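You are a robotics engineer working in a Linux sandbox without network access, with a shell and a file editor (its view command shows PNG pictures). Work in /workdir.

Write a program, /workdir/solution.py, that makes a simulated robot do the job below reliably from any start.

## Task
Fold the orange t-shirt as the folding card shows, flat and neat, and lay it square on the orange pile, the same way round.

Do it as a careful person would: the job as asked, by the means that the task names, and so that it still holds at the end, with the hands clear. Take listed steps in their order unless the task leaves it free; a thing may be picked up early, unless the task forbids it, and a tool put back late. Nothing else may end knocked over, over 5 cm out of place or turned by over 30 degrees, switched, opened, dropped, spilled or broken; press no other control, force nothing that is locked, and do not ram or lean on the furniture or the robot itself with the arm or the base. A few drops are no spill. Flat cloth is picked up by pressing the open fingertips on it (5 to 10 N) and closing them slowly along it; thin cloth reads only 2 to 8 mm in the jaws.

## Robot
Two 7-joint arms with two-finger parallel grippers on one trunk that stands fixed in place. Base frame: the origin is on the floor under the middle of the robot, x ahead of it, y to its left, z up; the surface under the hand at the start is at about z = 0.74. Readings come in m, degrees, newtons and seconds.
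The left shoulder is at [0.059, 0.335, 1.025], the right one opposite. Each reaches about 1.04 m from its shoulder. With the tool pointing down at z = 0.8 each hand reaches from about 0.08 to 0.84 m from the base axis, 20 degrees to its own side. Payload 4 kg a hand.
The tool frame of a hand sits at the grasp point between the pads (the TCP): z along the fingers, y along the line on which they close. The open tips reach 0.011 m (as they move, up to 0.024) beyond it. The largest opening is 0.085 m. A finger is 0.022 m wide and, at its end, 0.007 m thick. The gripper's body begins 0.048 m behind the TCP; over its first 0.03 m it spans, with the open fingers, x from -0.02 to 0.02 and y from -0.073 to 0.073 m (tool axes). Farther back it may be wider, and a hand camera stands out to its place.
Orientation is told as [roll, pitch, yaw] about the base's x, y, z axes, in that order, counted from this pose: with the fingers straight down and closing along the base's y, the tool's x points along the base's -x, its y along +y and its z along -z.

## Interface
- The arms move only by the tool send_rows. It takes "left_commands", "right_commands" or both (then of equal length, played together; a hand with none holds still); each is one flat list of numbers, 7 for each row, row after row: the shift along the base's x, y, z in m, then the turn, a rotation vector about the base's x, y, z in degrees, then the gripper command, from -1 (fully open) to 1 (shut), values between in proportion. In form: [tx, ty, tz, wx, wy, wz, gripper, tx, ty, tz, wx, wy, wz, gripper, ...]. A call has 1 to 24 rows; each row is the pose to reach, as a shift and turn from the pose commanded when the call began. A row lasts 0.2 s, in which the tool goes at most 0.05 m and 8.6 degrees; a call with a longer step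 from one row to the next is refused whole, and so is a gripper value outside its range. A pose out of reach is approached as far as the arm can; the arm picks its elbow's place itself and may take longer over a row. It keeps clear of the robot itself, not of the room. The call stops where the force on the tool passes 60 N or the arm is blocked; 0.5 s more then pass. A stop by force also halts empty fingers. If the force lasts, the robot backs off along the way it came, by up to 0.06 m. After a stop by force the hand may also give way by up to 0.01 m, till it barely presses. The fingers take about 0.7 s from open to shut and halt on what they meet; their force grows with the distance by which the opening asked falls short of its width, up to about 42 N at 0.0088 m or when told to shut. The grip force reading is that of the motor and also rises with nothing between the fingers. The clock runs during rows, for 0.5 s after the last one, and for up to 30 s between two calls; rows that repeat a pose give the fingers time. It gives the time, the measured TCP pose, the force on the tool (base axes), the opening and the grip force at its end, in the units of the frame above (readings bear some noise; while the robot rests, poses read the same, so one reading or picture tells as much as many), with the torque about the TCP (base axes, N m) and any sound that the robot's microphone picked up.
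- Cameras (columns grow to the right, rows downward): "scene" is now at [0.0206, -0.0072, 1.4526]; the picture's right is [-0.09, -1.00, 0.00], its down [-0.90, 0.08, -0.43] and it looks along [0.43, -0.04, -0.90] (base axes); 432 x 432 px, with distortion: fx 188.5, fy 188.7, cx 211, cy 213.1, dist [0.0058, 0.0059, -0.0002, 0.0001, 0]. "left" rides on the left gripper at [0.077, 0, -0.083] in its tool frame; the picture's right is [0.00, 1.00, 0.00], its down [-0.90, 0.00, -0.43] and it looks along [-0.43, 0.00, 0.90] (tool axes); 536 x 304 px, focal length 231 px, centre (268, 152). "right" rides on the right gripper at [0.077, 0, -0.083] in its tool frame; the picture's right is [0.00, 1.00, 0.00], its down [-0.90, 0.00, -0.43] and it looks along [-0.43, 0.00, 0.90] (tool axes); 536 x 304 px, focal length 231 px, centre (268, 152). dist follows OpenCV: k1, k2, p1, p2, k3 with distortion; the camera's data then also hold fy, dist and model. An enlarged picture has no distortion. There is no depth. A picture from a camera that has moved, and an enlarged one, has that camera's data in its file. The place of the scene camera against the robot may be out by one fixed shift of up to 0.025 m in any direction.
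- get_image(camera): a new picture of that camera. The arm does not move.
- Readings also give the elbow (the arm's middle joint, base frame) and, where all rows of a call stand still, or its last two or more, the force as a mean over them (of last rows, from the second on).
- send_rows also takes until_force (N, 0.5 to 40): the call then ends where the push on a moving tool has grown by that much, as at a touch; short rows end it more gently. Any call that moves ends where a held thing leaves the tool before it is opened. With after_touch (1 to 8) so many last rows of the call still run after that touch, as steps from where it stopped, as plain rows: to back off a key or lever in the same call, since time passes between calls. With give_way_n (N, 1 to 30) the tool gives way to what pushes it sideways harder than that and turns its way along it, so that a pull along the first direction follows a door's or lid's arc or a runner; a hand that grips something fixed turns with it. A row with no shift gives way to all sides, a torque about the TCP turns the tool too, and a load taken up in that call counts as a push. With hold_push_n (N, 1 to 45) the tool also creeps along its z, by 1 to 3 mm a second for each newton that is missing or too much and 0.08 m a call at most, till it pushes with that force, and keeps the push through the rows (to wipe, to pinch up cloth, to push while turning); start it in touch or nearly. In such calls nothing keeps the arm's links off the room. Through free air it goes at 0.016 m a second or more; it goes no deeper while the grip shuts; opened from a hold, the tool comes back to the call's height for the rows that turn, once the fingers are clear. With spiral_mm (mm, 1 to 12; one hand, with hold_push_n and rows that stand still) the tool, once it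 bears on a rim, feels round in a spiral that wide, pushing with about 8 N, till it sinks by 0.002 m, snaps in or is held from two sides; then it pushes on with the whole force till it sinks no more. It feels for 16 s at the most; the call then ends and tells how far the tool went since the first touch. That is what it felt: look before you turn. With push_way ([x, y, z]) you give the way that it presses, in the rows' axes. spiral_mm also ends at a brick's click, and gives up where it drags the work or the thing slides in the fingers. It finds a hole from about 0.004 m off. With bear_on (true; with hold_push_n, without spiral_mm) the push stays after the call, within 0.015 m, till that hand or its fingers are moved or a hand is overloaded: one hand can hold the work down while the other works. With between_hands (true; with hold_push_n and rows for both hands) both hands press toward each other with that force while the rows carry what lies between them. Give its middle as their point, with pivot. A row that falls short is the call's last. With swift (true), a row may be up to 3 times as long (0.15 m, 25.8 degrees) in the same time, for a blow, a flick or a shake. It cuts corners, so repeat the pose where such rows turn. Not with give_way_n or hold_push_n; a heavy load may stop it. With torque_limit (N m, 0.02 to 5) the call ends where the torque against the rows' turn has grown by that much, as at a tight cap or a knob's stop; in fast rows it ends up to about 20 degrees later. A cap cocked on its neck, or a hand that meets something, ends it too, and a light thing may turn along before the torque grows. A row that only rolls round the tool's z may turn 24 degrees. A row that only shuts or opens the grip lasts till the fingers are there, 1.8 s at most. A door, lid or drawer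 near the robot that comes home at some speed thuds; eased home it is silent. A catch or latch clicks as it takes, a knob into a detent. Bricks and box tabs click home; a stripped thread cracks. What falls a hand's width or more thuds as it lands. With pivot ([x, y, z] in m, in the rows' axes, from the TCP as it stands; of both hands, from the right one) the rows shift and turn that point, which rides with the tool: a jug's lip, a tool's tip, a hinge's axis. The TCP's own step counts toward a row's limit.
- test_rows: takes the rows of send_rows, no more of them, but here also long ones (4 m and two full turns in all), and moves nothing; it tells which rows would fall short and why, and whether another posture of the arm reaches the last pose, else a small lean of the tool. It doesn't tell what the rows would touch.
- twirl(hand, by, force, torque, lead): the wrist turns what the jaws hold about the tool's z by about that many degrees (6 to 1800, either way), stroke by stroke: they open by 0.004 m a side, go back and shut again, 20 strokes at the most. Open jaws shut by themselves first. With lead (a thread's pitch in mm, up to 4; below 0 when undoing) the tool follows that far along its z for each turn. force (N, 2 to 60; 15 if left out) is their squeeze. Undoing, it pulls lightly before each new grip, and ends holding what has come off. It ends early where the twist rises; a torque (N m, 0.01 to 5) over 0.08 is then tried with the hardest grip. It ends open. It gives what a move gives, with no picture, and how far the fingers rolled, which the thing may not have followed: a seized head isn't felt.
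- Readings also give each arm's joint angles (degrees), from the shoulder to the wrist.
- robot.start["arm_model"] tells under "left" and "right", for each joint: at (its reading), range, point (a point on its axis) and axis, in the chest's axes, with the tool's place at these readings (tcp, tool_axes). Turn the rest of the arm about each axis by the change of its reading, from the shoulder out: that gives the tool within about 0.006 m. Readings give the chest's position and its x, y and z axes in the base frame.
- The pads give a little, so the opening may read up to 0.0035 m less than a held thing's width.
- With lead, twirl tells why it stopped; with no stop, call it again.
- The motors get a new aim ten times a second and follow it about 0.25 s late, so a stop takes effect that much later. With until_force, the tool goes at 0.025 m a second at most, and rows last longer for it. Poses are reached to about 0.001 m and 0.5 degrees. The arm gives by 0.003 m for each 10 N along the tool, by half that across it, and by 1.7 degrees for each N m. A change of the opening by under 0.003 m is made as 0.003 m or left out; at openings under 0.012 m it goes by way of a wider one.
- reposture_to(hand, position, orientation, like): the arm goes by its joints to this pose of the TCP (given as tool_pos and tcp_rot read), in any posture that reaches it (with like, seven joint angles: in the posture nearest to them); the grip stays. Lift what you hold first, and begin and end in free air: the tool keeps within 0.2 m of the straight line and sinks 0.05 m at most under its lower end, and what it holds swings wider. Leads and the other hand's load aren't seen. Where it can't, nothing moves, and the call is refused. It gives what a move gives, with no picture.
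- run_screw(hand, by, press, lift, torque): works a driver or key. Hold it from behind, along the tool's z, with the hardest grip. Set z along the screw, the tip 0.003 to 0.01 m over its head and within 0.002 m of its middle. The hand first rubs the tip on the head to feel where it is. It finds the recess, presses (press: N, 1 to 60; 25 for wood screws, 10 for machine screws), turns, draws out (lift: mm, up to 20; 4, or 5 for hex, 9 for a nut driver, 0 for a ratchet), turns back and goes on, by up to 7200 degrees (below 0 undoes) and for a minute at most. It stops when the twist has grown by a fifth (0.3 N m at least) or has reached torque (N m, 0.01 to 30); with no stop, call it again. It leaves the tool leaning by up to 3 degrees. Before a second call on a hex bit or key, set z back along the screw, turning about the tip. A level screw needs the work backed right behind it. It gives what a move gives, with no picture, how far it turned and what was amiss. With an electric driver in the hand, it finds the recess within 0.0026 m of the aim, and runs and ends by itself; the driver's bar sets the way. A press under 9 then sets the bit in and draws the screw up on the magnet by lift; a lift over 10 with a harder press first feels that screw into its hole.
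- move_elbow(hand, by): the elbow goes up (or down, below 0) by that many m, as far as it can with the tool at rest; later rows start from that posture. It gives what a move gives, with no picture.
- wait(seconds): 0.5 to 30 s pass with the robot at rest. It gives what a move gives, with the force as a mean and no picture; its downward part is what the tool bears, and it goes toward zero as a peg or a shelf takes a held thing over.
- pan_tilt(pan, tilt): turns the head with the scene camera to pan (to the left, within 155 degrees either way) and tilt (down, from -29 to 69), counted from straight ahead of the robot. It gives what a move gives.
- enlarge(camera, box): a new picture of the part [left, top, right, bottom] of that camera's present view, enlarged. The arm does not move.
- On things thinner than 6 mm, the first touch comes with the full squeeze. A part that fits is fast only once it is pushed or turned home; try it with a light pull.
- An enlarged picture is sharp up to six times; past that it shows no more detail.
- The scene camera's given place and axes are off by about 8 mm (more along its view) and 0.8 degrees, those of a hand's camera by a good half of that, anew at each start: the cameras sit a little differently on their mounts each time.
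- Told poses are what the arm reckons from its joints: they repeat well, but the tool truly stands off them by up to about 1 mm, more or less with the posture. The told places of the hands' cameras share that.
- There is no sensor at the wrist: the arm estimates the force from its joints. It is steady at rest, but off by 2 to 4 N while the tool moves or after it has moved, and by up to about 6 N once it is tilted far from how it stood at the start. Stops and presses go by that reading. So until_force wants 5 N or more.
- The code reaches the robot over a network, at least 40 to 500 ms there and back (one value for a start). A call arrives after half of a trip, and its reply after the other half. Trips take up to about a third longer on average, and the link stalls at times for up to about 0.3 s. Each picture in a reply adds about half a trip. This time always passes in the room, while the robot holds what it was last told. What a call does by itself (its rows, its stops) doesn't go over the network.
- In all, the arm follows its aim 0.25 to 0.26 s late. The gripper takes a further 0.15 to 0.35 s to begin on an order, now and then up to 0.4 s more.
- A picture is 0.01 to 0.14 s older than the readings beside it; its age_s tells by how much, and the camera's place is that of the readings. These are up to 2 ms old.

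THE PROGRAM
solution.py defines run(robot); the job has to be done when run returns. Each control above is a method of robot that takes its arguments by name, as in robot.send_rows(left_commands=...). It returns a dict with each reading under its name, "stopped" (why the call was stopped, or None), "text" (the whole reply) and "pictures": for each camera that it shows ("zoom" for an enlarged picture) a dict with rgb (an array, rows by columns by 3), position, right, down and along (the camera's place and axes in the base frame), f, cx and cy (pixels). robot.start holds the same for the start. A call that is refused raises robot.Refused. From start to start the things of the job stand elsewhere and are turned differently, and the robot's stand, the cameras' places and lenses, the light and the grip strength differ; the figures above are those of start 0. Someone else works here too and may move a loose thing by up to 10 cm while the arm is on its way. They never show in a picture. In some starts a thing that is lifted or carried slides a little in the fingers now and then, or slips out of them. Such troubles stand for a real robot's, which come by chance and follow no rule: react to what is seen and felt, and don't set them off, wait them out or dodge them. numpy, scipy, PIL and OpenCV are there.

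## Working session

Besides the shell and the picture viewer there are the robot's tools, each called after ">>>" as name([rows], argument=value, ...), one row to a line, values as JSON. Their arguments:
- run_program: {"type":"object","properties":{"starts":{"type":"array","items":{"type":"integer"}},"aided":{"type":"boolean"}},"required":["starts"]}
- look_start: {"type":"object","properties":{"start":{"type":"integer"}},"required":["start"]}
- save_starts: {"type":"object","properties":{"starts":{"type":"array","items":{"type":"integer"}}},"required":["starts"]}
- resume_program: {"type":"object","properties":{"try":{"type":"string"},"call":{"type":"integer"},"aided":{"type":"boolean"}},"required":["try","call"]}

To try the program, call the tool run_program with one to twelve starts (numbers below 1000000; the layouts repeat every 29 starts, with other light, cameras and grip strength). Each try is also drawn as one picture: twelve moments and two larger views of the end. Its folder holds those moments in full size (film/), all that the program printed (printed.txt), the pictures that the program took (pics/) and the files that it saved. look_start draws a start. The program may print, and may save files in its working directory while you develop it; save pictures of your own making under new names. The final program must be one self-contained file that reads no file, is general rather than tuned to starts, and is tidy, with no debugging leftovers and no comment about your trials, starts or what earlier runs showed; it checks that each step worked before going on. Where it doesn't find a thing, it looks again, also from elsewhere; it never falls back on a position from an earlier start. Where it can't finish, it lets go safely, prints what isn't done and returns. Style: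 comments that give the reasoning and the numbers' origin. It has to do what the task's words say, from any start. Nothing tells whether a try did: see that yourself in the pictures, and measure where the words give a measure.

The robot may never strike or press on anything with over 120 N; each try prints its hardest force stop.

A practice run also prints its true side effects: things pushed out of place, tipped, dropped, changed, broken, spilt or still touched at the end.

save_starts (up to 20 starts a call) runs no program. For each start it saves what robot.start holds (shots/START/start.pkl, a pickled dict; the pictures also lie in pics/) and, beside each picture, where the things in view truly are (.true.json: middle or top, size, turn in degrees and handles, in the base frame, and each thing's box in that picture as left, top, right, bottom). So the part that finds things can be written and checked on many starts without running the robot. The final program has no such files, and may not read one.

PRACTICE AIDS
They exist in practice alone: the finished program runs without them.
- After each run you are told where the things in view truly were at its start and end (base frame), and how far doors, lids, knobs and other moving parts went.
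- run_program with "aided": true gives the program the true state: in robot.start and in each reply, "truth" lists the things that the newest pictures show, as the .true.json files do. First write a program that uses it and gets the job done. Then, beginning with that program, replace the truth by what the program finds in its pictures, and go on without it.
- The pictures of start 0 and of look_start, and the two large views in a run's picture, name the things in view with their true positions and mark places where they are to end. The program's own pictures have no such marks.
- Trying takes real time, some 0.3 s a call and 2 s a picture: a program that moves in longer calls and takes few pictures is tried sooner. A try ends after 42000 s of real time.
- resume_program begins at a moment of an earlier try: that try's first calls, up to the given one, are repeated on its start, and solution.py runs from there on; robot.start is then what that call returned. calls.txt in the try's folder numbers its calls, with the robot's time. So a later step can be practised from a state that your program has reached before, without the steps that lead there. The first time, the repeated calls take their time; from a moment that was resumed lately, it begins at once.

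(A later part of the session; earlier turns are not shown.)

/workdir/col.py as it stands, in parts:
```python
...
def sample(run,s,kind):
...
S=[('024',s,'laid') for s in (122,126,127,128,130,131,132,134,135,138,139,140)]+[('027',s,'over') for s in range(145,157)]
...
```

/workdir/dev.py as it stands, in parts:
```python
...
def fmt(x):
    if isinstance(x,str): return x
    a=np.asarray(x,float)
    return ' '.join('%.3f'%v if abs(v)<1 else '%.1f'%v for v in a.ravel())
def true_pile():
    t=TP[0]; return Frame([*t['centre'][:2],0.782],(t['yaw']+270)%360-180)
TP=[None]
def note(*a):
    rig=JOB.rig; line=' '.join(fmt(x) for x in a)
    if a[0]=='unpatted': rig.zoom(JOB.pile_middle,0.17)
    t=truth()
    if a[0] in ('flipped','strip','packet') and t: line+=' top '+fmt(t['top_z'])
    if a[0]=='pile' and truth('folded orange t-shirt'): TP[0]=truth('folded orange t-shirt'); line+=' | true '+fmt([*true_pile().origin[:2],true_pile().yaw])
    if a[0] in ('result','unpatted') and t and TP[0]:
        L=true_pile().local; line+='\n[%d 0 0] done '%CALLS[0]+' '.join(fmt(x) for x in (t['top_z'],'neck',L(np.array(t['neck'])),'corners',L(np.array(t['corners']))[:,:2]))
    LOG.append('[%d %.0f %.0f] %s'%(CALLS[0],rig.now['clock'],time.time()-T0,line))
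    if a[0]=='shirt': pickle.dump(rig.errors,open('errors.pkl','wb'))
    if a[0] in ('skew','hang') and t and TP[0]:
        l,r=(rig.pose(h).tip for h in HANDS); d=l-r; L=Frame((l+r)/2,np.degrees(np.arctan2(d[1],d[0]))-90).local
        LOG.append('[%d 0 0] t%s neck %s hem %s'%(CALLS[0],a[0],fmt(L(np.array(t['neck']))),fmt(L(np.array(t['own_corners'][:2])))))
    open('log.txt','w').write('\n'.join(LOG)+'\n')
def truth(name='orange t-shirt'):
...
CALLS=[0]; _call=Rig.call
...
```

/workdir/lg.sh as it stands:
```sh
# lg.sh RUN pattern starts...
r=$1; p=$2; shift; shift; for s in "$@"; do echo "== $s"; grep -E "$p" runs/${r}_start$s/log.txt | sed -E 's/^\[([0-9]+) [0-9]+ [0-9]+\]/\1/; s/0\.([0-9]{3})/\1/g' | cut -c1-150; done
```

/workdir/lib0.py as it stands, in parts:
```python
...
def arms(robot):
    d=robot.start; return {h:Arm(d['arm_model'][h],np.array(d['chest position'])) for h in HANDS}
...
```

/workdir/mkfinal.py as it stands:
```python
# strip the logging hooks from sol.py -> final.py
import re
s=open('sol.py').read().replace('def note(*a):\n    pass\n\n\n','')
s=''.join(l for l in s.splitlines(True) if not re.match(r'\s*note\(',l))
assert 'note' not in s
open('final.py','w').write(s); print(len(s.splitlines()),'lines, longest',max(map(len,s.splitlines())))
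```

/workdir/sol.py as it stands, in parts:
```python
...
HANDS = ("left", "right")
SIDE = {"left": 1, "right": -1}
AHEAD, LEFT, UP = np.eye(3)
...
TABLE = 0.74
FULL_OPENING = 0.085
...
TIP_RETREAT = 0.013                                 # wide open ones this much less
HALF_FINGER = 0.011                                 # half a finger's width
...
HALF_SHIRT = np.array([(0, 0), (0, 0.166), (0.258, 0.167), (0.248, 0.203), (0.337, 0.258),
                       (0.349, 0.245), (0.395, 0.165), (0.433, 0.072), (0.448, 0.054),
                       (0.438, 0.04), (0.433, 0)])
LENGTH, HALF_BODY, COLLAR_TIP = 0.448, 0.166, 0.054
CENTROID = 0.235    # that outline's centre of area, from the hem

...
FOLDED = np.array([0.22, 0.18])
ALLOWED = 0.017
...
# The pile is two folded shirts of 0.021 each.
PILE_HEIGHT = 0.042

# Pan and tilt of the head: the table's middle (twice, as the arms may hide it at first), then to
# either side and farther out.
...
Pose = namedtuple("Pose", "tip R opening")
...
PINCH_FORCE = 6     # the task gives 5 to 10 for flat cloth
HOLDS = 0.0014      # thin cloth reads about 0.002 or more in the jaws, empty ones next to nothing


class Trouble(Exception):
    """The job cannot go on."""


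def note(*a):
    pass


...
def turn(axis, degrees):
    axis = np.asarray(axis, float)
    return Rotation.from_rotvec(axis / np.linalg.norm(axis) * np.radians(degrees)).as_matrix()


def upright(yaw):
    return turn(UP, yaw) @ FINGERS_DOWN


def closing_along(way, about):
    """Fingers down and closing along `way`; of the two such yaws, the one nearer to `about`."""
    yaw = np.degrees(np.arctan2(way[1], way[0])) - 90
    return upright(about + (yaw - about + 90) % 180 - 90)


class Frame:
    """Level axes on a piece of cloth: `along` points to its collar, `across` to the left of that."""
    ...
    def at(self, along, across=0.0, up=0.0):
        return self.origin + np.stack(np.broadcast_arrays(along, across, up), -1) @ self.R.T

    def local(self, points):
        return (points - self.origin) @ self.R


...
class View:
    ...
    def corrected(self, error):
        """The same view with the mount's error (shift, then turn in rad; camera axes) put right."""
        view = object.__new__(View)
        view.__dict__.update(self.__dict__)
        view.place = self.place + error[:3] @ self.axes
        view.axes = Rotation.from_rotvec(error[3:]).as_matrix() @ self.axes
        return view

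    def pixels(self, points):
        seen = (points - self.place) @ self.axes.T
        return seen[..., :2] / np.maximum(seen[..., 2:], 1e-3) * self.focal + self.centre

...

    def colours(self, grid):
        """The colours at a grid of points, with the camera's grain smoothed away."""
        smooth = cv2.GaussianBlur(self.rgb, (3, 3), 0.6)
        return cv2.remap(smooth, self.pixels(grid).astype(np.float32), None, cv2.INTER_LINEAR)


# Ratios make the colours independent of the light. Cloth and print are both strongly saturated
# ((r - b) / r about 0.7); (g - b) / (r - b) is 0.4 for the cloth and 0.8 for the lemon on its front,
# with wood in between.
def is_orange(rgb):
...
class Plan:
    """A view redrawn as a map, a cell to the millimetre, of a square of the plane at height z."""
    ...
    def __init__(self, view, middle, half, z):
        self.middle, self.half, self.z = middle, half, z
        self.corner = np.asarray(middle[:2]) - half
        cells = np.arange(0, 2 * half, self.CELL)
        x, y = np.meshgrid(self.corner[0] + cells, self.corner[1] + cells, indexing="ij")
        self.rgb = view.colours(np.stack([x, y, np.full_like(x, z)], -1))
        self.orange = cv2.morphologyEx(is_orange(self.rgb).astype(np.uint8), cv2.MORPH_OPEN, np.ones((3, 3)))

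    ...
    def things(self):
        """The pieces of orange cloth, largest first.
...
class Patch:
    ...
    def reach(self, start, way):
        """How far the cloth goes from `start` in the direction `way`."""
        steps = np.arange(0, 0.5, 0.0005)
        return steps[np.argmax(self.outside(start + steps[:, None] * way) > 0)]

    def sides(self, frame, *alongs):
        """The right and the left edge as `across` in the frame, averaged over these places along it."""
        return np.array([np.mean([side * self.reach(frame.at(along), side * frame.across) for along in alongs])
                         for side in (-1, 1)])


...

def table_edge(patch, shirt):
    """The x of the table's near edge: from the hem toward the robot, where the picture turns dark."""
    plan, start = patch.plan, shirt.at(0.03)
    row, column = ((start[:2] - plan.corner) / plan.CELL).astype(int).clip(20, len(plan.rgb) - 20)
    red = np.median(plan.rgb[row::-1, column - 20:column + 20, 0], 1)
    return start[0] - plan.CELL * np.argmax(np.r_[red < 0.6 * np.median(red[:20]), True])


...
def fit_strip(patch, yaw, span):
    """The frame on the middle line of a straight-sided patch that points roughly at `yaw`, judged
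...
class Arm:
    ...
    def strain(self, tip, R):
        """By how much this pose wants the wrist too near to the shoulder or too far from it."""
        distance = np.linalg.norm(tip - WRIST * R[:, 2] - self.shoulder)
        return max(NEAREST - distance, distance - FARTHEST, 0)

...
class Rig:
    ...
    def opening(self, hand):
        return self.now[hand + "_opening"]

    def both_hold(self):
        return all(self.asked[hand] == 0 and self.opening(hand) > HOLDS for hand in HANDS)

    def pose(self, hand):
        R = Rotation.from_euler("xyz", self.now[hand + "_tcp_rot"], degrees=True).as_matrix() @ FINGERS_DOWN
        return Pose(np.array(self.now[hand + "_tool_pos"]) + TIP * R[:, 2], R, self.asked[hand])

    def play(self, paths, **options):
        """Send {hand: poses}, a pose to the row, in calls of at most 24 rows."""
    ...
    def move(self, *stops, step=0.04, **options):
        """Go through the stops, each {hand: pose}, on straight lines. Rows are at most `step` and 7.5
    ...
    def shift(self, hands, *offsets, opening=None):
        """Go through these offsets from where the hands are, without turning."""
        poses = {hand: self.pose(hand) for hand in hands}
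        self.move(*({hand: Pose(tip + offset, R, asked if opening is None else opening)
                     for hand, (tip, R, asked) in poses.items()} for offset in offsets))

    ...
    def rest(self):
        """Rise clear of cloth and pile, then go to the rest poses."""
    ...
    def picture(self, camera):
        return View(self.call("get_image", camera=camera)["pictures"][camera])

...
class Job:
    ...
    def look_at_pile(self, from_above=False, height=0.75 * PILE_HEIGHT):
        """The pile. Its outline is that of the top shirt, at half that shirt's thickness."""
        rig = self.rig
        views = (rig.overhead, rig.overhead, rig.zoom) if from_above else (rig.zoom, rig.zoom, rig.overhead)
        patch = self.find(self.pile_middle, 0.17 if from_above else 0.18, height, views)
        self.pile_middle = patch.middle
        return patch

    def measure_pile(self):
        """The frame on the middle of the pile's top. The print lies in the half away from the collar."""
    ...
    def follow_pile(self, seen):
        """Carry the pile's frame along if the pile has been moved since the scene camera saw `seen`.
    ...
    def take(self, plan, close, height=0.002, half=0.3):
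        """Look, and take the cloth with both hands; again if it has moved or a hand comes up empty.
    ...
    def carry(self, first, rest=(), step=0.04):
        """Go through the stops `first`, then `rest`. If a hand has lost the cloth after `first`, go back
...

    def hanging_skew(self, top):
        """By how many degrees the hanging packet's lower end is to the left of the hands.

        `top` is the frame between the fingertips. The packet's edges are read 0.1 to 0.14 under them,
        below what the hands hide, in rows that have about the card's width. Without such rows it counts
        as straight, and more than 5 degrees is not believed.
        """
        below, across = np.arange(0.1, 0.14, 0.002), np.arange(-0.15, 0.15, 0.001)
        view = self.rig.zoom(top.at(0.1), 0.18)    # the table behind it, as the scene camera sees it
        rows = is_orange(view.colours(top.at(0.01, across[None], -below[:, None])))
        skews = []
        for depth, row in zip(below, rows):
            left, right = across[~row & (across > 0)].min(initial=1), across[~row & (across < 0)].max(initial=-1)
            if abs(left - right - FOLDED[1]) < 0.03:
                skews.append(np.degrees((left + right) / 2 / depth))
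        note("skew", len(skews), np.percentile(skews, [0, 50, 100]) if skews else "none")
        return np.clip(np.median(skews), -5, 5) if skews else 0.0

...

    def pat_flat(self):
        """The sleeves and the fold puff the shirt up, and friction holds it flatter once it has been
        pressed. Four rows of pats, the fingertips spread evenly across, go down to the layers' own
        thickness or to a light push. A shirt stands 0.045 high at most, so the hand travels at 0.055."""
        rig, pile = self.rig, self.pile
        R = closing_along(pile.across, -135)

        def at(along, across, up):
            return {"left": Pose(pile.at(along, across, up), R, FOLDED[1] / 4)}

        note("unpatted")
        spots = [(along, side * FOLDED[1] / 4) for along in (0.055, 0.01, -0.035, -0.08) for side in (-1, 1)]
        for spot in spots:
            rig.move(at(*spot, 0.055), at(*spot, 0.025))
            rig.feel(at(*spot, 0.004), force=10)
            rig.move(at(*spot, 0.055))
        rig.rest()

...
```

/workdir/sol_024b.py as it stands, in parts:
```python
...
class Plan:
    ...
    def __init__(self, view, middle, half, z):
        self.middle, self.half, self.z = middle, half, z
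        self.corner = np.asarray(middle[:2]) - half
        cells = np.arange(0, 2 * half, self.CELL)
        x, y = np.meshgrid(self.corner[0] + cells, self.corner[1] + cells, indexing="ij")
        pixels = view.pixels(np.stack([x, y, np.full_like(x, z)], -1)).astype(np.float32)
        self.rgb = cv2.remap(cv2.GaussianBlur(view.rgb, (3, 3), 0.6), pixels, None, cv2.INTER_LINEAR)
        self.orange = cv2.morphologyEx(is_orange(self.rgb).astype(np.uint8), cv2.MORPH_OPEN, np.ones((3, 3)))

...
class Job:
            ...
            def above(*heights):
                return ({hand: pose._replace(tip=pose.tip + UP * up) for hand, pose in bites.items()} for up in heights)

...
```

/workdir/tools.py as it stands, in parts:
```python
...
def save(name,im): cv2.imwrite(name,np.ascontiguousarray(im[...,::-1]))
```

View /workdir/v/a.png

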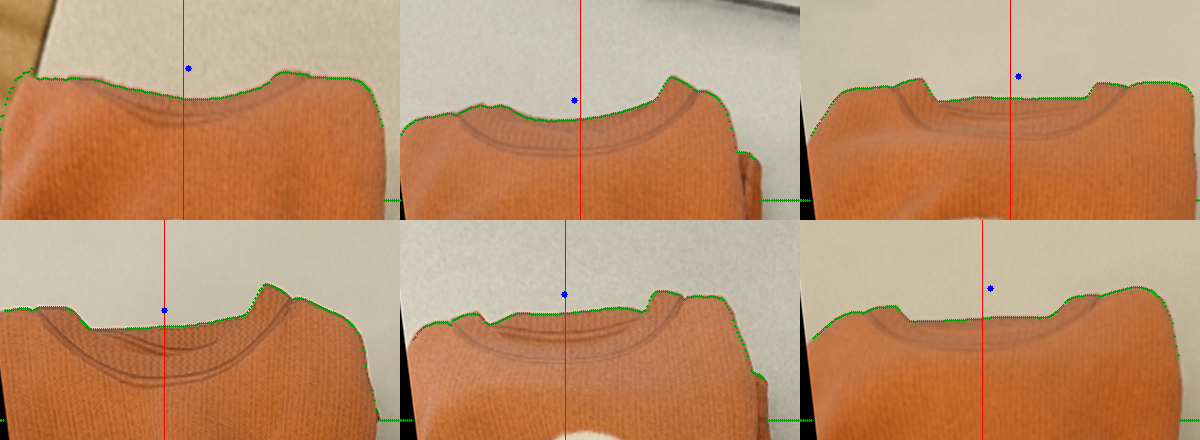

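```bash
cd /workdir && cp sol.py sol_027.py && python3 - <<'E'
s=open('sol.py').read()
def rep(a,b):
    global s
    assert s.count(a)==1,(s.count(a),a); s=s.replace(a,b)
i=s.index("    def hanging_skew"); j=s.index("    def pat_flat")
s=s[:i]+'''    def on_fold(self, frame, along, up, pitch):
        """Both hands on the packet's fold, fingers pointing ahead by `pitch`, or as near that as both reach."""
        def poses(degrees):
            return {hand: Pose(frame.at(along, side * SCOOP.wide, up),
                               frame.R @ turn(LEFT, -degrees) @ turn(AHEAD, -side * SCOOP.roll) @ upright(-90), 0)
                    for hand, side in SIDE.items()}

        return min((poses(degrees) for degrees in sorted(range(-45, 81, 5), key=lambda d: abs(d - pitch))),
                   key=lambda option: sum(self.rig.arms[hand].strain(*option[hand][:2]) for hand in HANDS))

    def check_hold(self):
        if not self.rig.both_hold():
            raise Trouble("the folded shirt slipped from a hand")

    def lift_packet(self):
        """Lift the folded shirt by its fold till it hangs higher than the pile, and give its length."""
        rig = self.rig

        def plan(patch):
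            packet = fit_strip(patch, self.shirt.yaw, 0.07)
            folds = {hand: patch.reach(packet.at(0, -side * SCOOP.wide), -packet.along) for hand, side in SIDE.items()}
            length = packet.local(patch.outline)[:, 0].max() + np.mean(list(folds.values()))
            note("packet", np.ptp(patch.sides(packet, -0.05, 0, 0.05)), length, list(folds.values()), packet.yaw)
            slope, half, poses = np.radians(SCOOP.tilt), SCOOP.opening / 2, {}
            for hand, side in SIDE.items():
                R = turn(np.cross(packet.along, UP), SCOOP.tilt) @ closing_along(packet.along, -90)
                R = turn(R[:, 1], -side * SCOOP.roll) @ R
                # The lower finger's back corner (it is 0.007 thick) is on the table.
                tip = packet.at(SCOOP.under - folds[hand] + half * np.cos(slope), -side * SCOOP.wide,
                                (half + 0.007) * np.sin(slope) + HALF_FINGER * abs(R[2, 0]))
                poses[hand] = Pose(tip + R[:, 2] * TIP_RETREAT * (SCOOP.opening / FULL_OPENING) ** 2, R, SCOOP.opening)
            return poses, (packet, length)

        def scoop(poses):
            """Come down 0.012 before the fold, slide in bearing lightly on the table, and shut."""
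            slide = self.shirt.along * (SCOOP.under + 0.012)
            rig.move(*({hand: pose._replace(tip=pose.tip - share * slide + UP * up) for hand, pose in poses.items()}
                       for share, up in ((1, 0.04), (1, 0.012), (1, 0.002), (1, -0.001), (0.67, -0.001),
                                         (0.33, -0.001), (0, -0.001))))
            rig.play({hand: [rig.pose(hand)._replace(opening=opening) for opening in (SCOOP.opening / 2, 0)]
                      for hand in HANDS})

        for _ in range(3):
            packet, length = self.take(plan, scoop, 0.011, 0.17)
            drop = length - SCOOP.depth
            # Up over the open end, which stays where it lies; the fingers swing from back to ahead meanwhile.
            here = Frame([*(rig.pose("left").tip + rig.pose("right").tip)[:2] / 2, TABLE], packet.yaw - 180)
            path = [self.on_fold(here, *stop) for stop in (
                (-0.015, 0.05, -30), (-0.04, 0.13, -20), (-0.06, drop + 0.02, 10),
                (-0.04, PILE_HEIGHT + drop + CLEARANCE, 25))]
            if self.carry(path[:1], path[1:], step=0.035):
                note("lifted", [rig.opening(hand) * 1000 for hand in HANDS])
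                self.check_hold()
                return length
        raise Trouble("the folded shirt would not stay in the fingers")

    def collar_error(self):
        """How far the laid shirt's neck is from its place on the pile, (along, across), as the right hand's
        camera sees it from just above. Zero if the neck cannot be made out."""
        rig, pile = self.rig, self.pile
        view = rig.picture("right").corrected(rig.errors["right"])
        for patch in Plan(view, pile.at(0.05), 0.15, pile.origin[2] + 0.012).things()[:1]:
            neck = find_neck(patch, pile)
            if neck is not None:
                return neck - [FOLDED[0] / 2 - (LENGTH - NECK), 0]
        return np.zeros(2)

    def lay_packet(self, length, seen):
        """Set the hanging packet's open end on the pile's collar end and lay it back: so it comes down
        turned over. It never hangs quite straight, so the collar is looked at before the hands let go,
        and if it is off by over half of what the card allows, the packet is lifted and laid again."""
        rig = self.rig
        # Laid flat, the fold lies 0.053 beyond the fingertips: their depth, and the loop's bulge.
        far, end, drop = FOLDED[0] / 2, 0.053 - length / 2, length - SCOOP.depth
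        # Straight down till the end bears on the pile, then back and down as the packet unrolls. The hands
        # stop 0.045 above the pile, the loop's own height: any lower would press a crease into the front.
        stops = ((far, drop + CLEARANCE, 25), (far, drop, 25), (far - 0.035, drop - 0.035, 20),
                 (end + 0.07, 0.085, 15), (end + 0.018, 0.058, 15), (end, 0.045, 10))
        # Where the collar would land if the hands went by the pile alone; as a rule a little to the left.
        error = np.array([0, 0.008])

        def path():
            """The stops, shifted along the pile and turned about the hands' last place to cancel the error."""
            skew = error[1] / (far - end)
            frame = Frame(self.pile.at(-error[0], skew * end), self.pile.yaw - np.degrees(skew))
            return [self.on_fold(frame, *stop) for stop in stops]

        seen = self.follow_pile(seen)
        rig.move(path()[0])
        self.follow_pile(seen)
        note("hang")
        for last in (False, False, True):
            self.check_hold()
            rig.move(*path(), step=0.03)
            off = self.collar_error()
            note("laid", off, [rig.opening(hand) * 1000 for hand in HANDS])
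            if last or np.abs(off).max() < ALLOWED / 2:
                break
            rig.move(*path()[-2::-1], step=0.03)
            error += 0.8 * off    # not all of it, since a part is chance
        self.check_hold()
        # Open only enough to free the cloth, and draw the fingers straight back off the fold.
        rig.shift(HANDS, np.zeros(3), opening=0.03)
        poses = {hand: rig.pose(hand) for hand in HANDS}
        rig.move(*({hand: pose._replace(tip=pose.tip - back * pose.R[:, 2] + UP * up) for hand, pose in poses.items()}
                   for back, up in ((0.045, 0.003), (0.06, 0.05))), step=0.02)
        rig.rest()

    def turn_onto_pile(self):
        self.measure_pile()
        self.rig.rest()
        seen = self.look_at_pile()
        self.lay_packet(self.lift_packet(), seen)

'''+s[j:]
rep('''LENGTH, HALF_BODY, COLLAR_TIP = 0.448, 0.166, 0.054
''','''LENGTH, NECK, HALF_BODY, COLLAR_TIP = 0.448, 0.433, 0.166, 0.054
''')
rep('''PILE_HEIGHT = 0.042
''','''PILE_HEIGHT = 0.042
CLEARANCE = 0.035   # of the hanging packet over it: room for the cloth to sag
''')
rep('''HOLDS = 0.0014      # thin cloth reads about 0.002 or more in the jaws, empty ones next to nothing
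''','''HOLDS = 0.0014      # thin cloth reads about 0.002 or more in the jaws, empty ones next to nothing

# The last fold is a loop some 0.035 high, which a pinch from above would crumple. So the hands, tilted
# and open wide, slide their lower fingers a little way under it; shut, they hold it `depth` deep. They
# stand `wide` off its middle, with the wrists rolled apart to clear each other.
Scoop = namedtuple("Scoop", "tilt opening under depth wide roll")
SCOOP = Scoop(tilt=35, opening=0.06, under=0.015, depth=0.045, wide=0.055, roll=28)
''')
rep('''def table_edge(patch, shirt):''','''def find_neck(patch, frame):
    """(along, across) of the neck of a folded shirt that lies about on the frame, or None.

    The neck is a notch in the far edge: by HALF_SHIRT that steps up 0.01 between 0.04 and 0.05 to either
    side. The steps' sum is blind to a slant of the whole edge; a quarter of its full size is asked for.
    """
    across, middles = np.arange(-0.1, 0.1, 0.001), np.arange(-0.045, 0.045, 0.001)
    edge = np.array([0.05 + patch.reach(frame.at(0.05, place), frame.along) for place in across])

    def level(offset):
        return np.mean([np.interp(middles + offset + d, across, edge) for d in np.linspace(-0.004, 0.004, 5)], 0)

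    steps = sum(np.minimum(level(side * 0.051) - level(side * 0.034), 0.01) for side in (1, -1))
    if steps.max() < 0.005:
        return None
    middle = middles[steps > steps.max() - 0.002].mean()
    return np.array([np.interp(middle, across, edge), middle])


def table_edge(patch, shirt):''')
rep('''        self.rgb = view.colours(np.stack([x, y, np.full_like(x, z)], -1))
''','''        pixels = view.pixels(np.stack([x, y, np.full_like(x, z)], -1)).astype(np.float32)
        self.rgb = cv2.remap(cv2.GaussianBlur(view.rgb, (3, 3), 0.6), pixels, None, cv2.INTER_LINEAR)
''')
i=s.index("\n    def colours"); j=s.index("\n\n# Ratios make")
s=s[:i]+s[j:]
open('sol.py','w').write(s)
d=open('dev.py').read()
d=d.replace("    open('log.txt','w')","    if a[0]=='laid' and t and TP[0]:\n        L=true_pile().local; LOG.append('[%d 0 0] tlaid neck %s hem %s'%(CALLS[0],fmt(L(np.array(t['neck']))),fmt(L(np.array(t['own_corners'][:2])))))\n    open('log.txt','w')")
open('dev.py','w').write(d)
E
python3 - <<'E'
import os,sys; os.chdir('/workdir'); sys.path.insert(0,'.')
from col import *
import time
for run,s,kind in S[:12]:
    v,F,neck=sample(run,s,kind); t=time.time(); p=sol.Plan(v,F.at(0.05),0.15,0.794).things(); n=sol.find_neck(p[0],F)
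    print(s,len(p),'%.3f'%p[0].area,((n-neck[:2])*1000).round(),((n-[0.095,0])*1000).round(),'%.2f'%(time.time()-t))
E
python3 mkfinal.py; cp final.py solution.py; python3 fake.py 0 3 16; cat sol.py dev.py > solution.py; python3 fake.py 22; cut -c1-140 log.txt | tail -9; sed -n '/^class View/,/^def is_orange/p' final.py | tail -16
```

```text
122 1 0.033 [-9.  2.] [ 1. -3.] 0.03
126 1 0.034 [-12.   1.] [ 2. 22.] 0.03
127 1 0.033 [-12.   0.] [ 3. 10.] 0.02
128 1 0.033 [-12.   2.] [7. 3.] 0.03
130 1 0.034 [-13.  -0.] [5. 9.] 0.02
131 1 0.035 [-18.  -2.] [6. 3.] 0.03
132 1 0.037 [-16.   2.] [6. 8.] 0.03
134 1 0.032 [-10.  -3.] [-5. 10.] 0.03
135 1 0.034 [-11.   3.] [ 6. -6.] 0.03
138 1 0.034 [-8. -0.] [ 2. 18.] 0.03
139 1 0.033 [-10.  -1.] [ 8. 17.] 0.03
140 1 0.034 [-16.   3.] [5. 8.] 0.03
1121 lines, longest 119
The shirt is folded and lies square on its pile.
0 miny -0.388 gap 0.116 j7 158 t 155 pinches 5 cam 0.143 (4, 3) 
The shirt is folded and lies square on its pile.
3 miny -0.409 gap 0.106 j7 172 t 164 pinches 5 cam 0.143 (5, 3) (4, False, (1, 1), [[0.16, 0.13, 1.38], [0.17, -0.0, 1.1], [0.17, -0.0, 0.88]], [[0.13, -0.16, 1.41], [0.18, -0.11, 1.1], [0.18, -0.11, 0.88]])
The shirt is folded and lies square on its pile.
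16 miny -0.387 gap 0.116 j7 161 t 165 pinches 5 cam 0.143 (4, 3)  r@5:0.018 q[63 72 15 29 46 16 17]
The shirt is folded and lies square on its pile.
22 miny -0.399 gap 0.116 j7 157 t 167 pinches 6 cam 0.143 (6, 3) 
[85 115 3] lifted 4.0 4.0
[88 117 4] hang
[88 0 0] thang neck 0.190 -0.324 -0.256 hem -0.255 -0.188 -0.256 -0.232 -0.520 -0.256
[90 120 4] laid 0.000 0.000 4.0 4.0
[90 0 0] tlaid neck 0.284 -0.340 -0.040 hem -0.153 -0.183 -0.040 -0.147 -0.516 -0.040
[95 131 4] unpatted
[95 0 0] done 0.749 neck 0.284 -0.340 -0.040 corners -0.153 -0.183 -0.147 -0.516 0.200 -0.594 0.190 -0.090
[124 167 4] result -0.113 -0.094 0.113 0.093 print -0.030 -0.000
[124 0 0] done 0.749 neck 0.284 -0.340 -0.040 corners -0.153 -0.183 -0.147 -0.516 0.200 -0.594 0.190 -0.090

    def pixels(self, points):
        seen = (points - self.place) @ self.axes.T
        return seen[..., :2] / np.maximum(seen[..., 2:], 1e-3) * self.focal + self.centre

    def points(self, pixels, z):
        """Where the pixels' rays meet the level plane at height z."""
        flat = (pixels - self.centre) / self.focal
        rays = flat @ self.axes[:2] + self.axes[2]
        return self.place + rays * ((z - self.place[2]) / rays[..., 2:])


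# Ratios make the colours independent of the light. Cloth and print are both strongly saturated
# ((r - b) / r about 0.7); (g - b) / (r - b) is 0.4 for the cloth and 0.8 for the lemon on its front,
# with wood in between.
def is_orange(rgb):
```

```bash
cd /workdir && sed -i 's/the fold lies 0.053 beyond/the fold lies 0.052 beyond/; s/0.053 - length \/ 2/0.052 - length \/ 2/' sol.py && python3 mkfinal.py && cat sol.py dev.py > solution.py && python3 fake.py 12
```

```text
1121 lines, longest 119
The shirt is folded and lies square on its pile.
12 miny -0.386 gap 0.116 j7 168 t 162 pinches 5 cam 0.143 (4, 3) 
```

>>> run_program(starts=[157,158,159,160,161,162,163,164,165,166,167,168], aided=true)

```text
start 157: the program ran to its end; ended at 246 s after 116 calls; force stops 0; side effects: none; picture: runs/028_start157/film.png
truly, at the start (base frame, m): orange t-shirt middle [0.472, 0.021, 0.742], its own corners (two of the hem, then the upper outer ends) [[0.227, 0.166, 0.742], [0.256, -0.165, 0.742], [0.608, -0.221, 0.743], [0.564, 0.282, 0.743]], the middle of its top edge [0.674, 0.038, 0.742], 100% lying open; folded orange t-shirt middle [0.521, 0.421, 0.771], turned -100.0 degrees; folded orange t-shirt middle [0.531, 0.419, 0.75], turned -103.0 degrees; folding card middle [0.789, 0.285, 0.873], turned -94.0 degrees
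truly, at the end (base frame, m): orange t-shirt middle [0.511, 0.421, 0.793], its own corners (two of the hem, then the upper outer ends) [[0.595, 0.415, 0.789], [0.586, 0.372, 0.786], [0.544, 0.431, 0.79], [0.525, 0.375, 0.794]], the middle of its top edge [0.634, 0.399, 0.782], 27% lying open; folded orange t-shirt middle [0.521, 0.421, 0.771], turned -100.0 degrees; folded orange t-shirt middle [0.531, 0.419, 0.75], turned -103.0 degrees; folding card middle [0.789, 0.285, 0.873], turned -94.0 degrees
The shirt is folded and lies square on its pile.

start 158: the program ran to its end; ended at 260 s after 115 calls; force stops 0; side effects: none; picture: runs/028_start158/film.png
truly, at the start (base frame, m): orange t-shirt middle [0.548, 0.078, 0.742], its own corners (two of the hem, then the upper outer ends) [[0.306, 0.229, 0.742], [0.328, -0.104, 0.742], [0.679, -0.167, 0.743], [0.646, 0.337, 0.743]], the middle of its top edge [0.751, 0.091, 0.742], 100% lying open; folded orange t-shirt middle [0.553, 0.465, 0.771], turned -68.0 degrees; folded orange t-shirt middle [0.561, 0.473, 0.75], turned -71.0 degrees; folding card middle [0.908, 0.231, 0.873], turned -89.0 degrees
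truly, at the end (base frame, m): orange t-shirt middle [0.549, 0.463, 0.793], its own corners (two of the hem, then the upper outer ends) [[0.628, 0.537, 0.786], [0.655, 0.448, 0.788], [0.559, 0.499, 0.79], [0.575, 0.467, 0.791]], the middle of its top edge [0.657, 0.497, 0.783], 28% lying open; folded orange t-shirt middle [0.553, 0.465, 0.771], turned -68.0 degrees; folded orange t-shirt middle [0.561, 0.473, 0.75], turned -71.0 degrees; folding card middle [0.908, 0.231, 0.873], turned -89.0 degrees
The shirt is folded and lies square on its pile.

start 159: the program ran to its end; ended at 227 s after 115 calls; force stops 0; side effects: none; picture: runs/028_start159/film.png
truly, at the start (base frame, m): orange t-shirt middle [0.509, -0.082, 0.742], its own corners (two of the hem, then the upper outer ends) [[0.278, 0.086, 0.742], [0.277, -0.247, 0.742], [0.623, -0.335, 0.743], [0.625, 0.17, 0.743]], the middle of its top edge [0.712, -0.083, 0.742], 100% lying open; folded orange t-shirt middle [0.483, 0.375, 0.771], turned -103.0 degrees; folded orange t-shirt middle [0.493, 0.374, 0.75], turned -105.0 degrees
truly, at the end (base frame, m): orange t-shirt middle [0.472, 0.376, 0.793], its own corners (two of the hem, then the upper outer ends) [[0.576, 0.377, 0.789], [0.555, 0.323, 0.789], [0.51, 0.377, 0.787], [0.475, 0.325, 0.794]], the middle of its top edge [0.585, 0.345, 0.783], 28% lying open; folded orange t-shirt middle [0.483, 0.375, 0.771], turned -103.0 degrees; folded orange t-shirt middle [0.493, 0.374, 0.75], turned -105.0 degrees; folding card middle [0.849, 0.119, 0.873], turned -94.0 degrees
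The shirt is folded and lies square on its pile.

start 160: the program ran to its end; ended at 146 s after 59 calls; force stops 0; side effects: none; picture: runs/028_start160/film.png
truly, at the start (base frame, m): orange t-shirt middle [0.525, -0.03, 0.742], its own corners (two of the hem, then the upper outer ends) [[0.291, 0.133, 0.742], [0.296, -0.2, 0.742], [0.644, -0.28, 0.743], [0.636, 0.224, 0.743]], the middle of its top edge [0.728, -0.026, 0.742], 100% lying open; folded orange t-shirt middle [0.448, 0.452, 0.771], turned -115.0 degrees; folded orange t-shirt middle [0.457, 0.457, 0.75], turned -118.0 degrees; folding card middle [0.844, 0.21, 0.873], turned -91.0 degrees
truly, at the end (base frame, m): orange t-shirt middle [0.48, 0.007, 0.748], its own corners (two of the hem, then the upper outer ends) [[0.695, 0.027, 0.753], [0.688, -0.002, 0.763], [0.384, 0.022, 0.762], [0.385, -0.013, 0.747]], the middle of its top edge [0.287, 0.003, 0.742], 47% lying open; folded orange t-shirt middle [0.448, 0.452, 0.771], turned -115.0 degrees; folded orange t-shirt middle [0.457, 0.457, 0.75], turned -118.0 degrees; folding card middle [0.844, 0.21, 0.873], turned -91.0 degrees
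Not done: fold the hem to the collar, turn it over onto the pile, pat it flat, have it lie square on the pile (stopped in row 3 (right hand): the held thing left the tool; the commanded pose is now the measured one).

start 161: the program ran to its end; ended at 225 s after 117 calls; force stops 0; side effects: none; picture: runs/028_start161/film.png
truly, at the start (base frame, m): orange t-shirt middle [0.507, 0.052, 0.742], its own corners (two of the hem, then the upper outer ends) [[0.27, 0.211, 0.742], [0.281, -0.121, 0.742], [0.63, -0.196, 0.743], [0.614, 0.308, 0.743]], the middle of its top edge [0.71, 0.059, 0.742], 100% lying open; folding card middle [0.845, 0.225, 0.873], turned -92.0 degrees; folded orange t-shirt middle [0.529, 0.531, 0.771], turned -75.0 degrees; folded orange t-shirt middle [0.538, 0.543, 0.75], turned -77.0 degrees
truly, at the end (base frame, m): orange t-shirt middle [0.522, 0.529, 0.793], its own corners (two of the hem, then the upper outer ends) [[0.608, 0.58, 0.795], [0.621, 0.522, 0.79], [0.538, 0.566, 0.79], [0.542, 0.511, 0.794]], the middle of its top edge [0.634, 0.554, 0.784], 27% lying open; folded orange t-shirt middle [0.529, 0.531, 0.771], turned -75.0 degrees; folded orange t-shirt middle [0.538, 0.543, 0.75], turned -77.0 degrees; folding card middle [0.845, 0.225, 0.873], turned -92.0 degrees
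The shirt is folded and lies square on its pile.

start 162: the program ran to its end; ended at 258 s after 127 calls; force stops 0; side effects: none; picture: runs/028_start162/film.png
truly, at the start (base frame, m): orange t-shirt middle [0.497, -0.039, 0.742], its own corners (two of the hem, then the upper outer ends) [[0.258, 0.116, 0.742], [0.274, -0.216, 0.742], [0.624, -0.285, 0.743], [0.599, 0.219, 0.743]], the middle of its top edge [0.7, -0.029, 0.742], 100% lying open; folded orange t-shirt middle [0.576, 0.392, 0.771], turned -96.0 degrees; folded orange t-shirt middle [0.586, 0.389, 0.75], turned -99.0 degrees; folding card middle [0.854, 0.213, 0.873], turned -88.0 degrees
truly, at the end (base frame, m): orange t-shirt middle [0.569, 0.392, 0.793], its own corners (two of the hem, then the upper outer ends) [[0.659, 0.414, 0.788], [0.652, 0.356, 0.791], [0.604, 0.431, 0.792], [0.589, 0.346, 0.795]], the middle of its top edge [0.689, 0.37, 0.782], 28% lying open; folded orange t-shirt middle [0.576, 0.392, 0.771], turned -96.0 degrees; folded orange t-shirt middle [0.586, 0.389, 0.75], turned -99.0 degrees; folding card middle [0.854, 0.213, 0.873], turned -88.0 degrees
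The shirt is folded and lies square on its pile.

start 163: the program ran to its end; ended at 239 s after 118 calls; force stops 0; side effects: none; picture: runs/028_start163/film.png
truly, at the start (base frame, m): orange t-shirt middle [0.479, -0.015, 0.742], its own corners (two of the hem, then the upper outer ends) [[0.24, 0.141, 0.742], [0.255, -0.191, 0.742], [0.605, -0.261, 0.743], [0.582, 0.243, 0.743]], the middle of its top edge [0.682, -0.005, 0.742], 100% lying open; folded orange t-shirt middle [0.461, 0.437, 0.771], turned -79.0 degrees; folding card middle [0.78, 0.261, 0.873], turned -90.0 degrees; folded orange t-shirt middle [0.472, 0.449, 0.75], turned -82.0 degrees
truly, at the end (base frame, m): orange t-shirt middle [0.452, 0.437, 0.793], its own corners (two of the hem, then the upper outer ends) [[0.53, 0.483, 0.789], [0.546, 0.428, 0.786], [0.475, 0.463, 0.79], [0.474, 0.422, 0.797]], the middle of its top edge [0.573, 0.459, 0.782], 28% lying open; folded orange t-shirt middle [0.461, 0.437, 0.771], turned -79.0 degrees; folded orange t-shirt middle [0.472, 0.449, 0.75], turned -82.0 degrees; folding card middle [0.78, 0.261, 0.873], turned -90.0 degrees
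The shirt is folded and lies square on its pile.

start 164: the program ran to its end; ended at 227 s after 118 calls; force stops 0; side effects: none; picture: runs/028_start164/film.png
truly, at the start (base frame, m): orange t-shirt middle [0.511, 0.037, 0.742], its own corners (two of the hem, then the upper outer ends) [[0.276, 0.198, 0.742], [0.283, -0.134, 0.742], [0.632, -0.212, 0.743], [0.62, 0.292, 0.743]], the middle of its top edge [0.714, 0.042, 0.742], 100% lying open; folded orange t-shirt middle [0.499, 0.422, 0.771], turned -116.0 degrees; folded orange t-shirt middle [0.508, 0.426, 0.75], turned -119.0 degrees
truly, at the end (base frame, m): orange t-shirt middle [0.491, 0.429, 0.793], its own corners (two of the hem, then the upper outer ends) [[0.597, 0.409, 0.787], [0.565, 0.355, 0.787], [0.527, 0.445, 0.792], [0.498, 0.388, 0.794]], the middle of its top edge [0.595, 0.382, 0.783], 27% lying open; folded orange t-shirt middle [0.499, 0.422, 0.771], turned -116.0 degrees; folded orange t-shirt middle [0.508, 0.426, 0.75], turned -119.0 degrees; folding card middle [0.844, 0.219, 0.873], turned -93.0 degrees
The shirt is folded and lies square on its pile.

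start 165: the program ran to its end; ended at 257 s after 119 calls; force stops 0; side effects: none; picture: runs/028_start165/film.png
truly, at the start (base frame, m): orange t-shirt middle [0.451, 0.002, 0.742], its own corners (two of the hem, then the upper outer ends) [[0.208, 0.15, 0.742], [0.233, -0.182, 0.742], [0.585, -0.241, 0.743], [0.547, 0.262, 0.743]], the middle of its top edge [0.653, 0.017, 0.742], 100% lying open; folding card middle [0.796, 0.186, 0.873], turned -91.0 degrees; folded orange t-shirt middle [0.354, 0.429, 0.771], turned -99.0 degrees; folded orange t-shirt middle [0.364, 0.426, 0.75], turned -102.0 degrees
truly, at the end (base frame, m): orange t-shirt middle [0.347, 0.432, 0.794], its own corners (two of the hem, then the upper outer ends) [[0.435, 0.437, 0.788], [0.434, 0.388, 0.786], [0.378, 0.468, 0.79], [0.367, 0.406, 0.803]], the middle of its top edge [0.461, 0.406, 0.783], 27% lying open; folded orange t-shirt middle [0.354, 0.429, 0.771], turned -99.0 degrees; folded orange t-shirt middle [0.364, 0.426, 0.75], turned -102.0 degrees; folding card middle [0.796, 0.186, 0.873], turned -91.0 degrees
The shirt is folded and lies square on its pile.

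start 166: the program ran to its end; ended at 237 s after 117 calls; force stops 0; side effects: none; picture: runs/028_start166/film.png
truly, at the start (base frame, m): orange t-shirt middle [0.513, 0.041, 0.742], its own corners (two of the hem, then the upper outer ends) [[0.275, 0.198, 0.742], [0.289, -0.135, 0.742], [0.639, -0.206, 0.743], [0.615, 0.298, 0.742]], the middle of its top edge [0.716, 0.05, 0.742], 100% lying open; folded orange t-shirt middle [0.494, 0.409, 0.771], turned -97.0 degrees; folded orange t-shirt middle [0.504, 0.406, 0.75], turned -99.0 degrees; folding card middle [0.852, 0.254, 0.873], turned -89.0 degrees
truly, at the end (base frame, m): orange t-shirt middle [0.478, 0.416, 0.793], its own corners (two of the hem, then the upper outer ends) [[0.578, 0.438, 0.787], [0.564, 0.377, 0.787], [0.489, 0.471, 0.79], [0.513, 0.362, 0.799]], the middle of its top edge [0.596, 0.401, 0.783], 27% lying open; folded orange t-shirt middle [0.495, 0.409, 0.771], turned -97.0 degrees; folded orange t-shirt middle [0.504, 0.406, 0.75], turned -99.0 degrees; folding card middle [0.852, 0.254, 0.873], turned -89.0 degrees
The shirt is folded and lies square on its pile.

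start 167: the program ran to its end; ended at 269 s after 127 calls; force stops 0; side effects: none; picture: runs/028_start167/film.png
truly, at the start (base frame, m): orange t-shirt middle [0.544, -0.092, 0.742], its own corners (two of the hem, then the upper outer ends) [[0.304, 0.062, 0.742], [0.322, -0.271, 0.742], [0.672, -0.337, 0.742], [0.645, 0.167, 0.743]], the middle of its top edge [0.747, -0.08, 0.742], 100% lying open; folded orange t-shirt middle [0.451, 0.25, 0.771], turned -88.0 degrees; folded orange t-shirt middle [0.461, 0.255, 0.75], turned -90.0 degrees; folding card middle [0.886, 0.093, 0.873], turned -91.0 degrees
truly, at the end (base frame, m): orange t-shirt middle [0.444, 0.245, 0.792], its own corners (two of the hem, then the upper outer ends) [[0.532, 0.278, 0.787], [0.53, 0.186, 0.786], [0.485, 0.296, 0.792], [0.47, 0.242, 0.797]], the middle of its top edge [0.568, 0.252, 0.78], 29% lying open; folded orange t-shirt middle [0.451, 0.25, 0.771], turned -88.0 degrees; folded orange t-shirt middle [0.461, 0.255, 0.75], turned -90.0 degrees
The shirt is folded and lies square on its pile.

start 168: the program ran to its end; ended at 234 s after 119 calls; force stops 0; side effects: none; picture: runs/028_start168/film.png
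truly, at the start (base frame, m): orange t-shirt middle [0.465, -0.031, 0.742], its own corners (two of the hem, then the upper outer ends) [[0.228, 0.128, 0.742], [0.239, -0.204, 0.742], [0.588, -0.279, 0.743], [0.572, 0.225, 0.743]], the middle of its top edge [0.668, -0.024, 0.742], 100% lying open; folding card middle [0.796, 0.099, 0.873], turned -94.0 degrees; folded orange t-shirt middle [0.35, 0.382, 0.771], turned -94.0 degrees; folded orange t-shirt middle [0.36, 0.381, 0.75], turned -97.0 degrees
truly, at the end (base frame, m): orange t-shirt middle [0.334, 0.382, 0.794], its own corners (two of the hem, then the upper outer ends) [[0.429, 0.422, 0.786], [0.404, 0.334, 0.79], [0.368, 0.395, 0.786], [0.343, 0.336, 0.8]], the middle of its top edge [0.461, 0.375, 0.783], 28% lying open; folded orange t-shirt middle [0.35, 0.382, 0.771], turned -94.0 degrees; folded orange t-shirt middle [0.36, 0.381, 0.75], turned -97.0 degrees; folding card middle [0.796, 0.099, 0.873], turned -94.0 degrees
The shirt is folded and lies square on its pile.
```

```bash
cd /workdir && cut -c1-170 runs/028_start160/log.txt | tail -12; tail -9 runs/028_start160/calls.txt; bash lg.sh 028 'laid|done|MOVED|LOST|SNAG' 157 158 159 161 162 163 164 165 166 167 168 | cut -c1-100; grep -l "left the tool" runs/*/log.txt runs/*/printed.txt 2>/dev/null | head -20
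```

```text
[17 43 609] pinch 3.2 2.5
[19 49 856] up 2.2 2.2
[20 54 1142] down 2.2 2.5
[26 66 1257] flipped 0.688 0.011 182.4 fit 9.0 19.7 48.4 missing 0.018 top 0.766
[27 66 1260] side 0.686 0.007 181.6 hem -0.157 0.161 top -0.169 0.178 collar 0.009 lines 0.081 0.093
[31 80 1684] pinch 4.0 3.6
[33 84 1868] over 2.5 3.2
[39 93 2058] side 0.699 0.013 176.4 hem -0.080 0.167 top -0.069 0.192 collar 0.012 lines 0.078 0.093
[43 109 2580] pinch 3.2 4.7
[45 114 2830] over 3.2 2.9
[50 122 2967] strip 0.162 0.167 0.171 0.170 0.164 0.216 -0.001 -0.001 179.5 top 0.776
[54 132 3155] TROUBLE stopped in row 3 (right hand): the held thing left the tool; the commanded pose is now the measured one
51 126.2 s send_rows
52 126.5 s enlarge
53 129.3 s send_rows
54 132.0 s send_rows
55 137.8 s send_rows
56 139.5 s send_rows
57 140.9 s send_rows
58 144.9 s send_rows
59 145.3 s enlarge
== 157
81 laid 006 000 7.6 7.6
81 tlaid neck 114 001 000 hem 070 008 010 070 -036 005
86 done 821 neck 114 001 000 corners -107 -071 099 -088 112 081 -099 086
115 done 813 neck 115 -002 000 corners -111 -071 099 -090 114 078 -100 089
== 158
79 laid 001 -002 7.1 7.1
79 tlaid neck 108 -008 001 hem 098 039 004 089 -053 007
85 done 816 neck 107 -009 001 corners -090 096 -110 -076 087 -094 111 073
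114 done 811 neck 108 -009 001 corners -092 095 -113 -076 086 -094 110 072
== 159
80 laid 001 -004 6.7 6.5
80 tlaid neck 106 -005 001 hem 090 024 010 082 -033 010
85 done 817 neck 106 -005 001 corners -113 -075 092 -095 108 075 -096 094
114 done 808 neck 106 -006 001 corners -117 -076 092 -096 108 074 -104 089
== 161
81 laid -000 -003 7.6 6.7
81 tlaid neck 107 -006 002 hem 091 027 012 085 -033 013
87 done 821 neck 106 -006 002 corners -100 086 -105 -079 092 -093 100 083
116 done 810 neck 107 -005 002 corners -103 086 -107 -079 092 -091 100 085
== 162
91 laid 007 -007 6.7 6.7
91 tlaid neck 113 -010 000 hem 076 028 008 080 -030 013
97 done 818 neck 113 -010 000 corners -109 -080 099 -096 108 081 -096 097
126 done 811 neck 115 -010 000 corners -110 -080 100 -097 110 081 -100 096
== 163
82 laid 006 001 6.7 6.7
82 tlaid neck 112 002 001 hem 076 032 007 078 -023 009
88 done 819 neck 112 002 000 corners -106 082 -103 -084 110 -078 099 091
117 done 809 neck 114 000 000 corners -110 083 -106 -083 113 -079 102 090
== 164
82 laid -001 007 7.1 6.8
82 tlaid neck 104 007 001 hem 093 031 005 089 -031 006
88 done 813 neck 104 007 001 corners -111 -075 105 -073 096 088 -102 089
117 done 810 neck 104 006 001 corners -111 -075 104 -074 098 087 -104 088
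== 165
82 laid 001 -002 7.2 7.2
82 tlaid neck 107 -002 001 hem 076 023 008 082 -027 005
88 done 817 neck 107 -003 001 corners -110 -078 104 -083 103 086 -102 086
118 done 811 neck 109 -006 001 corners -111 -077 105 -086 104 083 -104 086
== 166
81 laid -005 004 7.2 7.2
81 tlaid neck 099 005 001 hem 077 041 007 073 -025 005
87 done 817 neck 099 005 001 corners -113 -086 105 -061 083 102 -116 081
116 done 809 neck 102 004 001 corners -113 -086 105 -063 083 103 -119 080
== 167
89 laid 004 016 7.7 7.1
89 tlaid neck 115 015 -001 hem 078 031 008 077 -049 007
92 laid 004 001 7.7 7.1
92 tlaid neck 115 -000 -001 hem 080 024 006 077 -066 005
97 done 817 neck 115 -001 -001 corners -109 -078 103 -099 107 078 -098 084
126 done 809 neck 117 -002 -002 corners -101 085 -112 -079 104 -101 109 078
== 168
83 laid 002 007 7.7 7.9
83 tlaid neck 110 003 001 hem 073 044 009 058 -044 009
89 done 823 neck 110 003 001 corners -112 -080 106 -076 109 074 -100 091
118 done 815 neck 111 001 001 corners -115 -081 107 -077 107 080 -105 092
runs/028_start160/log.txt
runs/006_start28/printed.txt
runs/006_start5/printed.txt
runs/028_start160/printed.txt
```

```bash
cd /workdir && python3 - <<'E'
import glob,cv2,numpy as np
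from tools import *
fs=sorted(glob.glob('runs/028_start160/pics/*_zoom.png'))[-3:]
ims=[cv2.resize(cv2.imread(f)[...,::-1],(400,400)) for f in fs]
save('v/a.png',np.hstack(ims)); print(fs)
E
```

```text
['runs/028_start160/pics/065_zoom.png', 'runs/028_start160/pics/068_zoom.png', 'runs/028_start160/pics/077_zoom.png']
```

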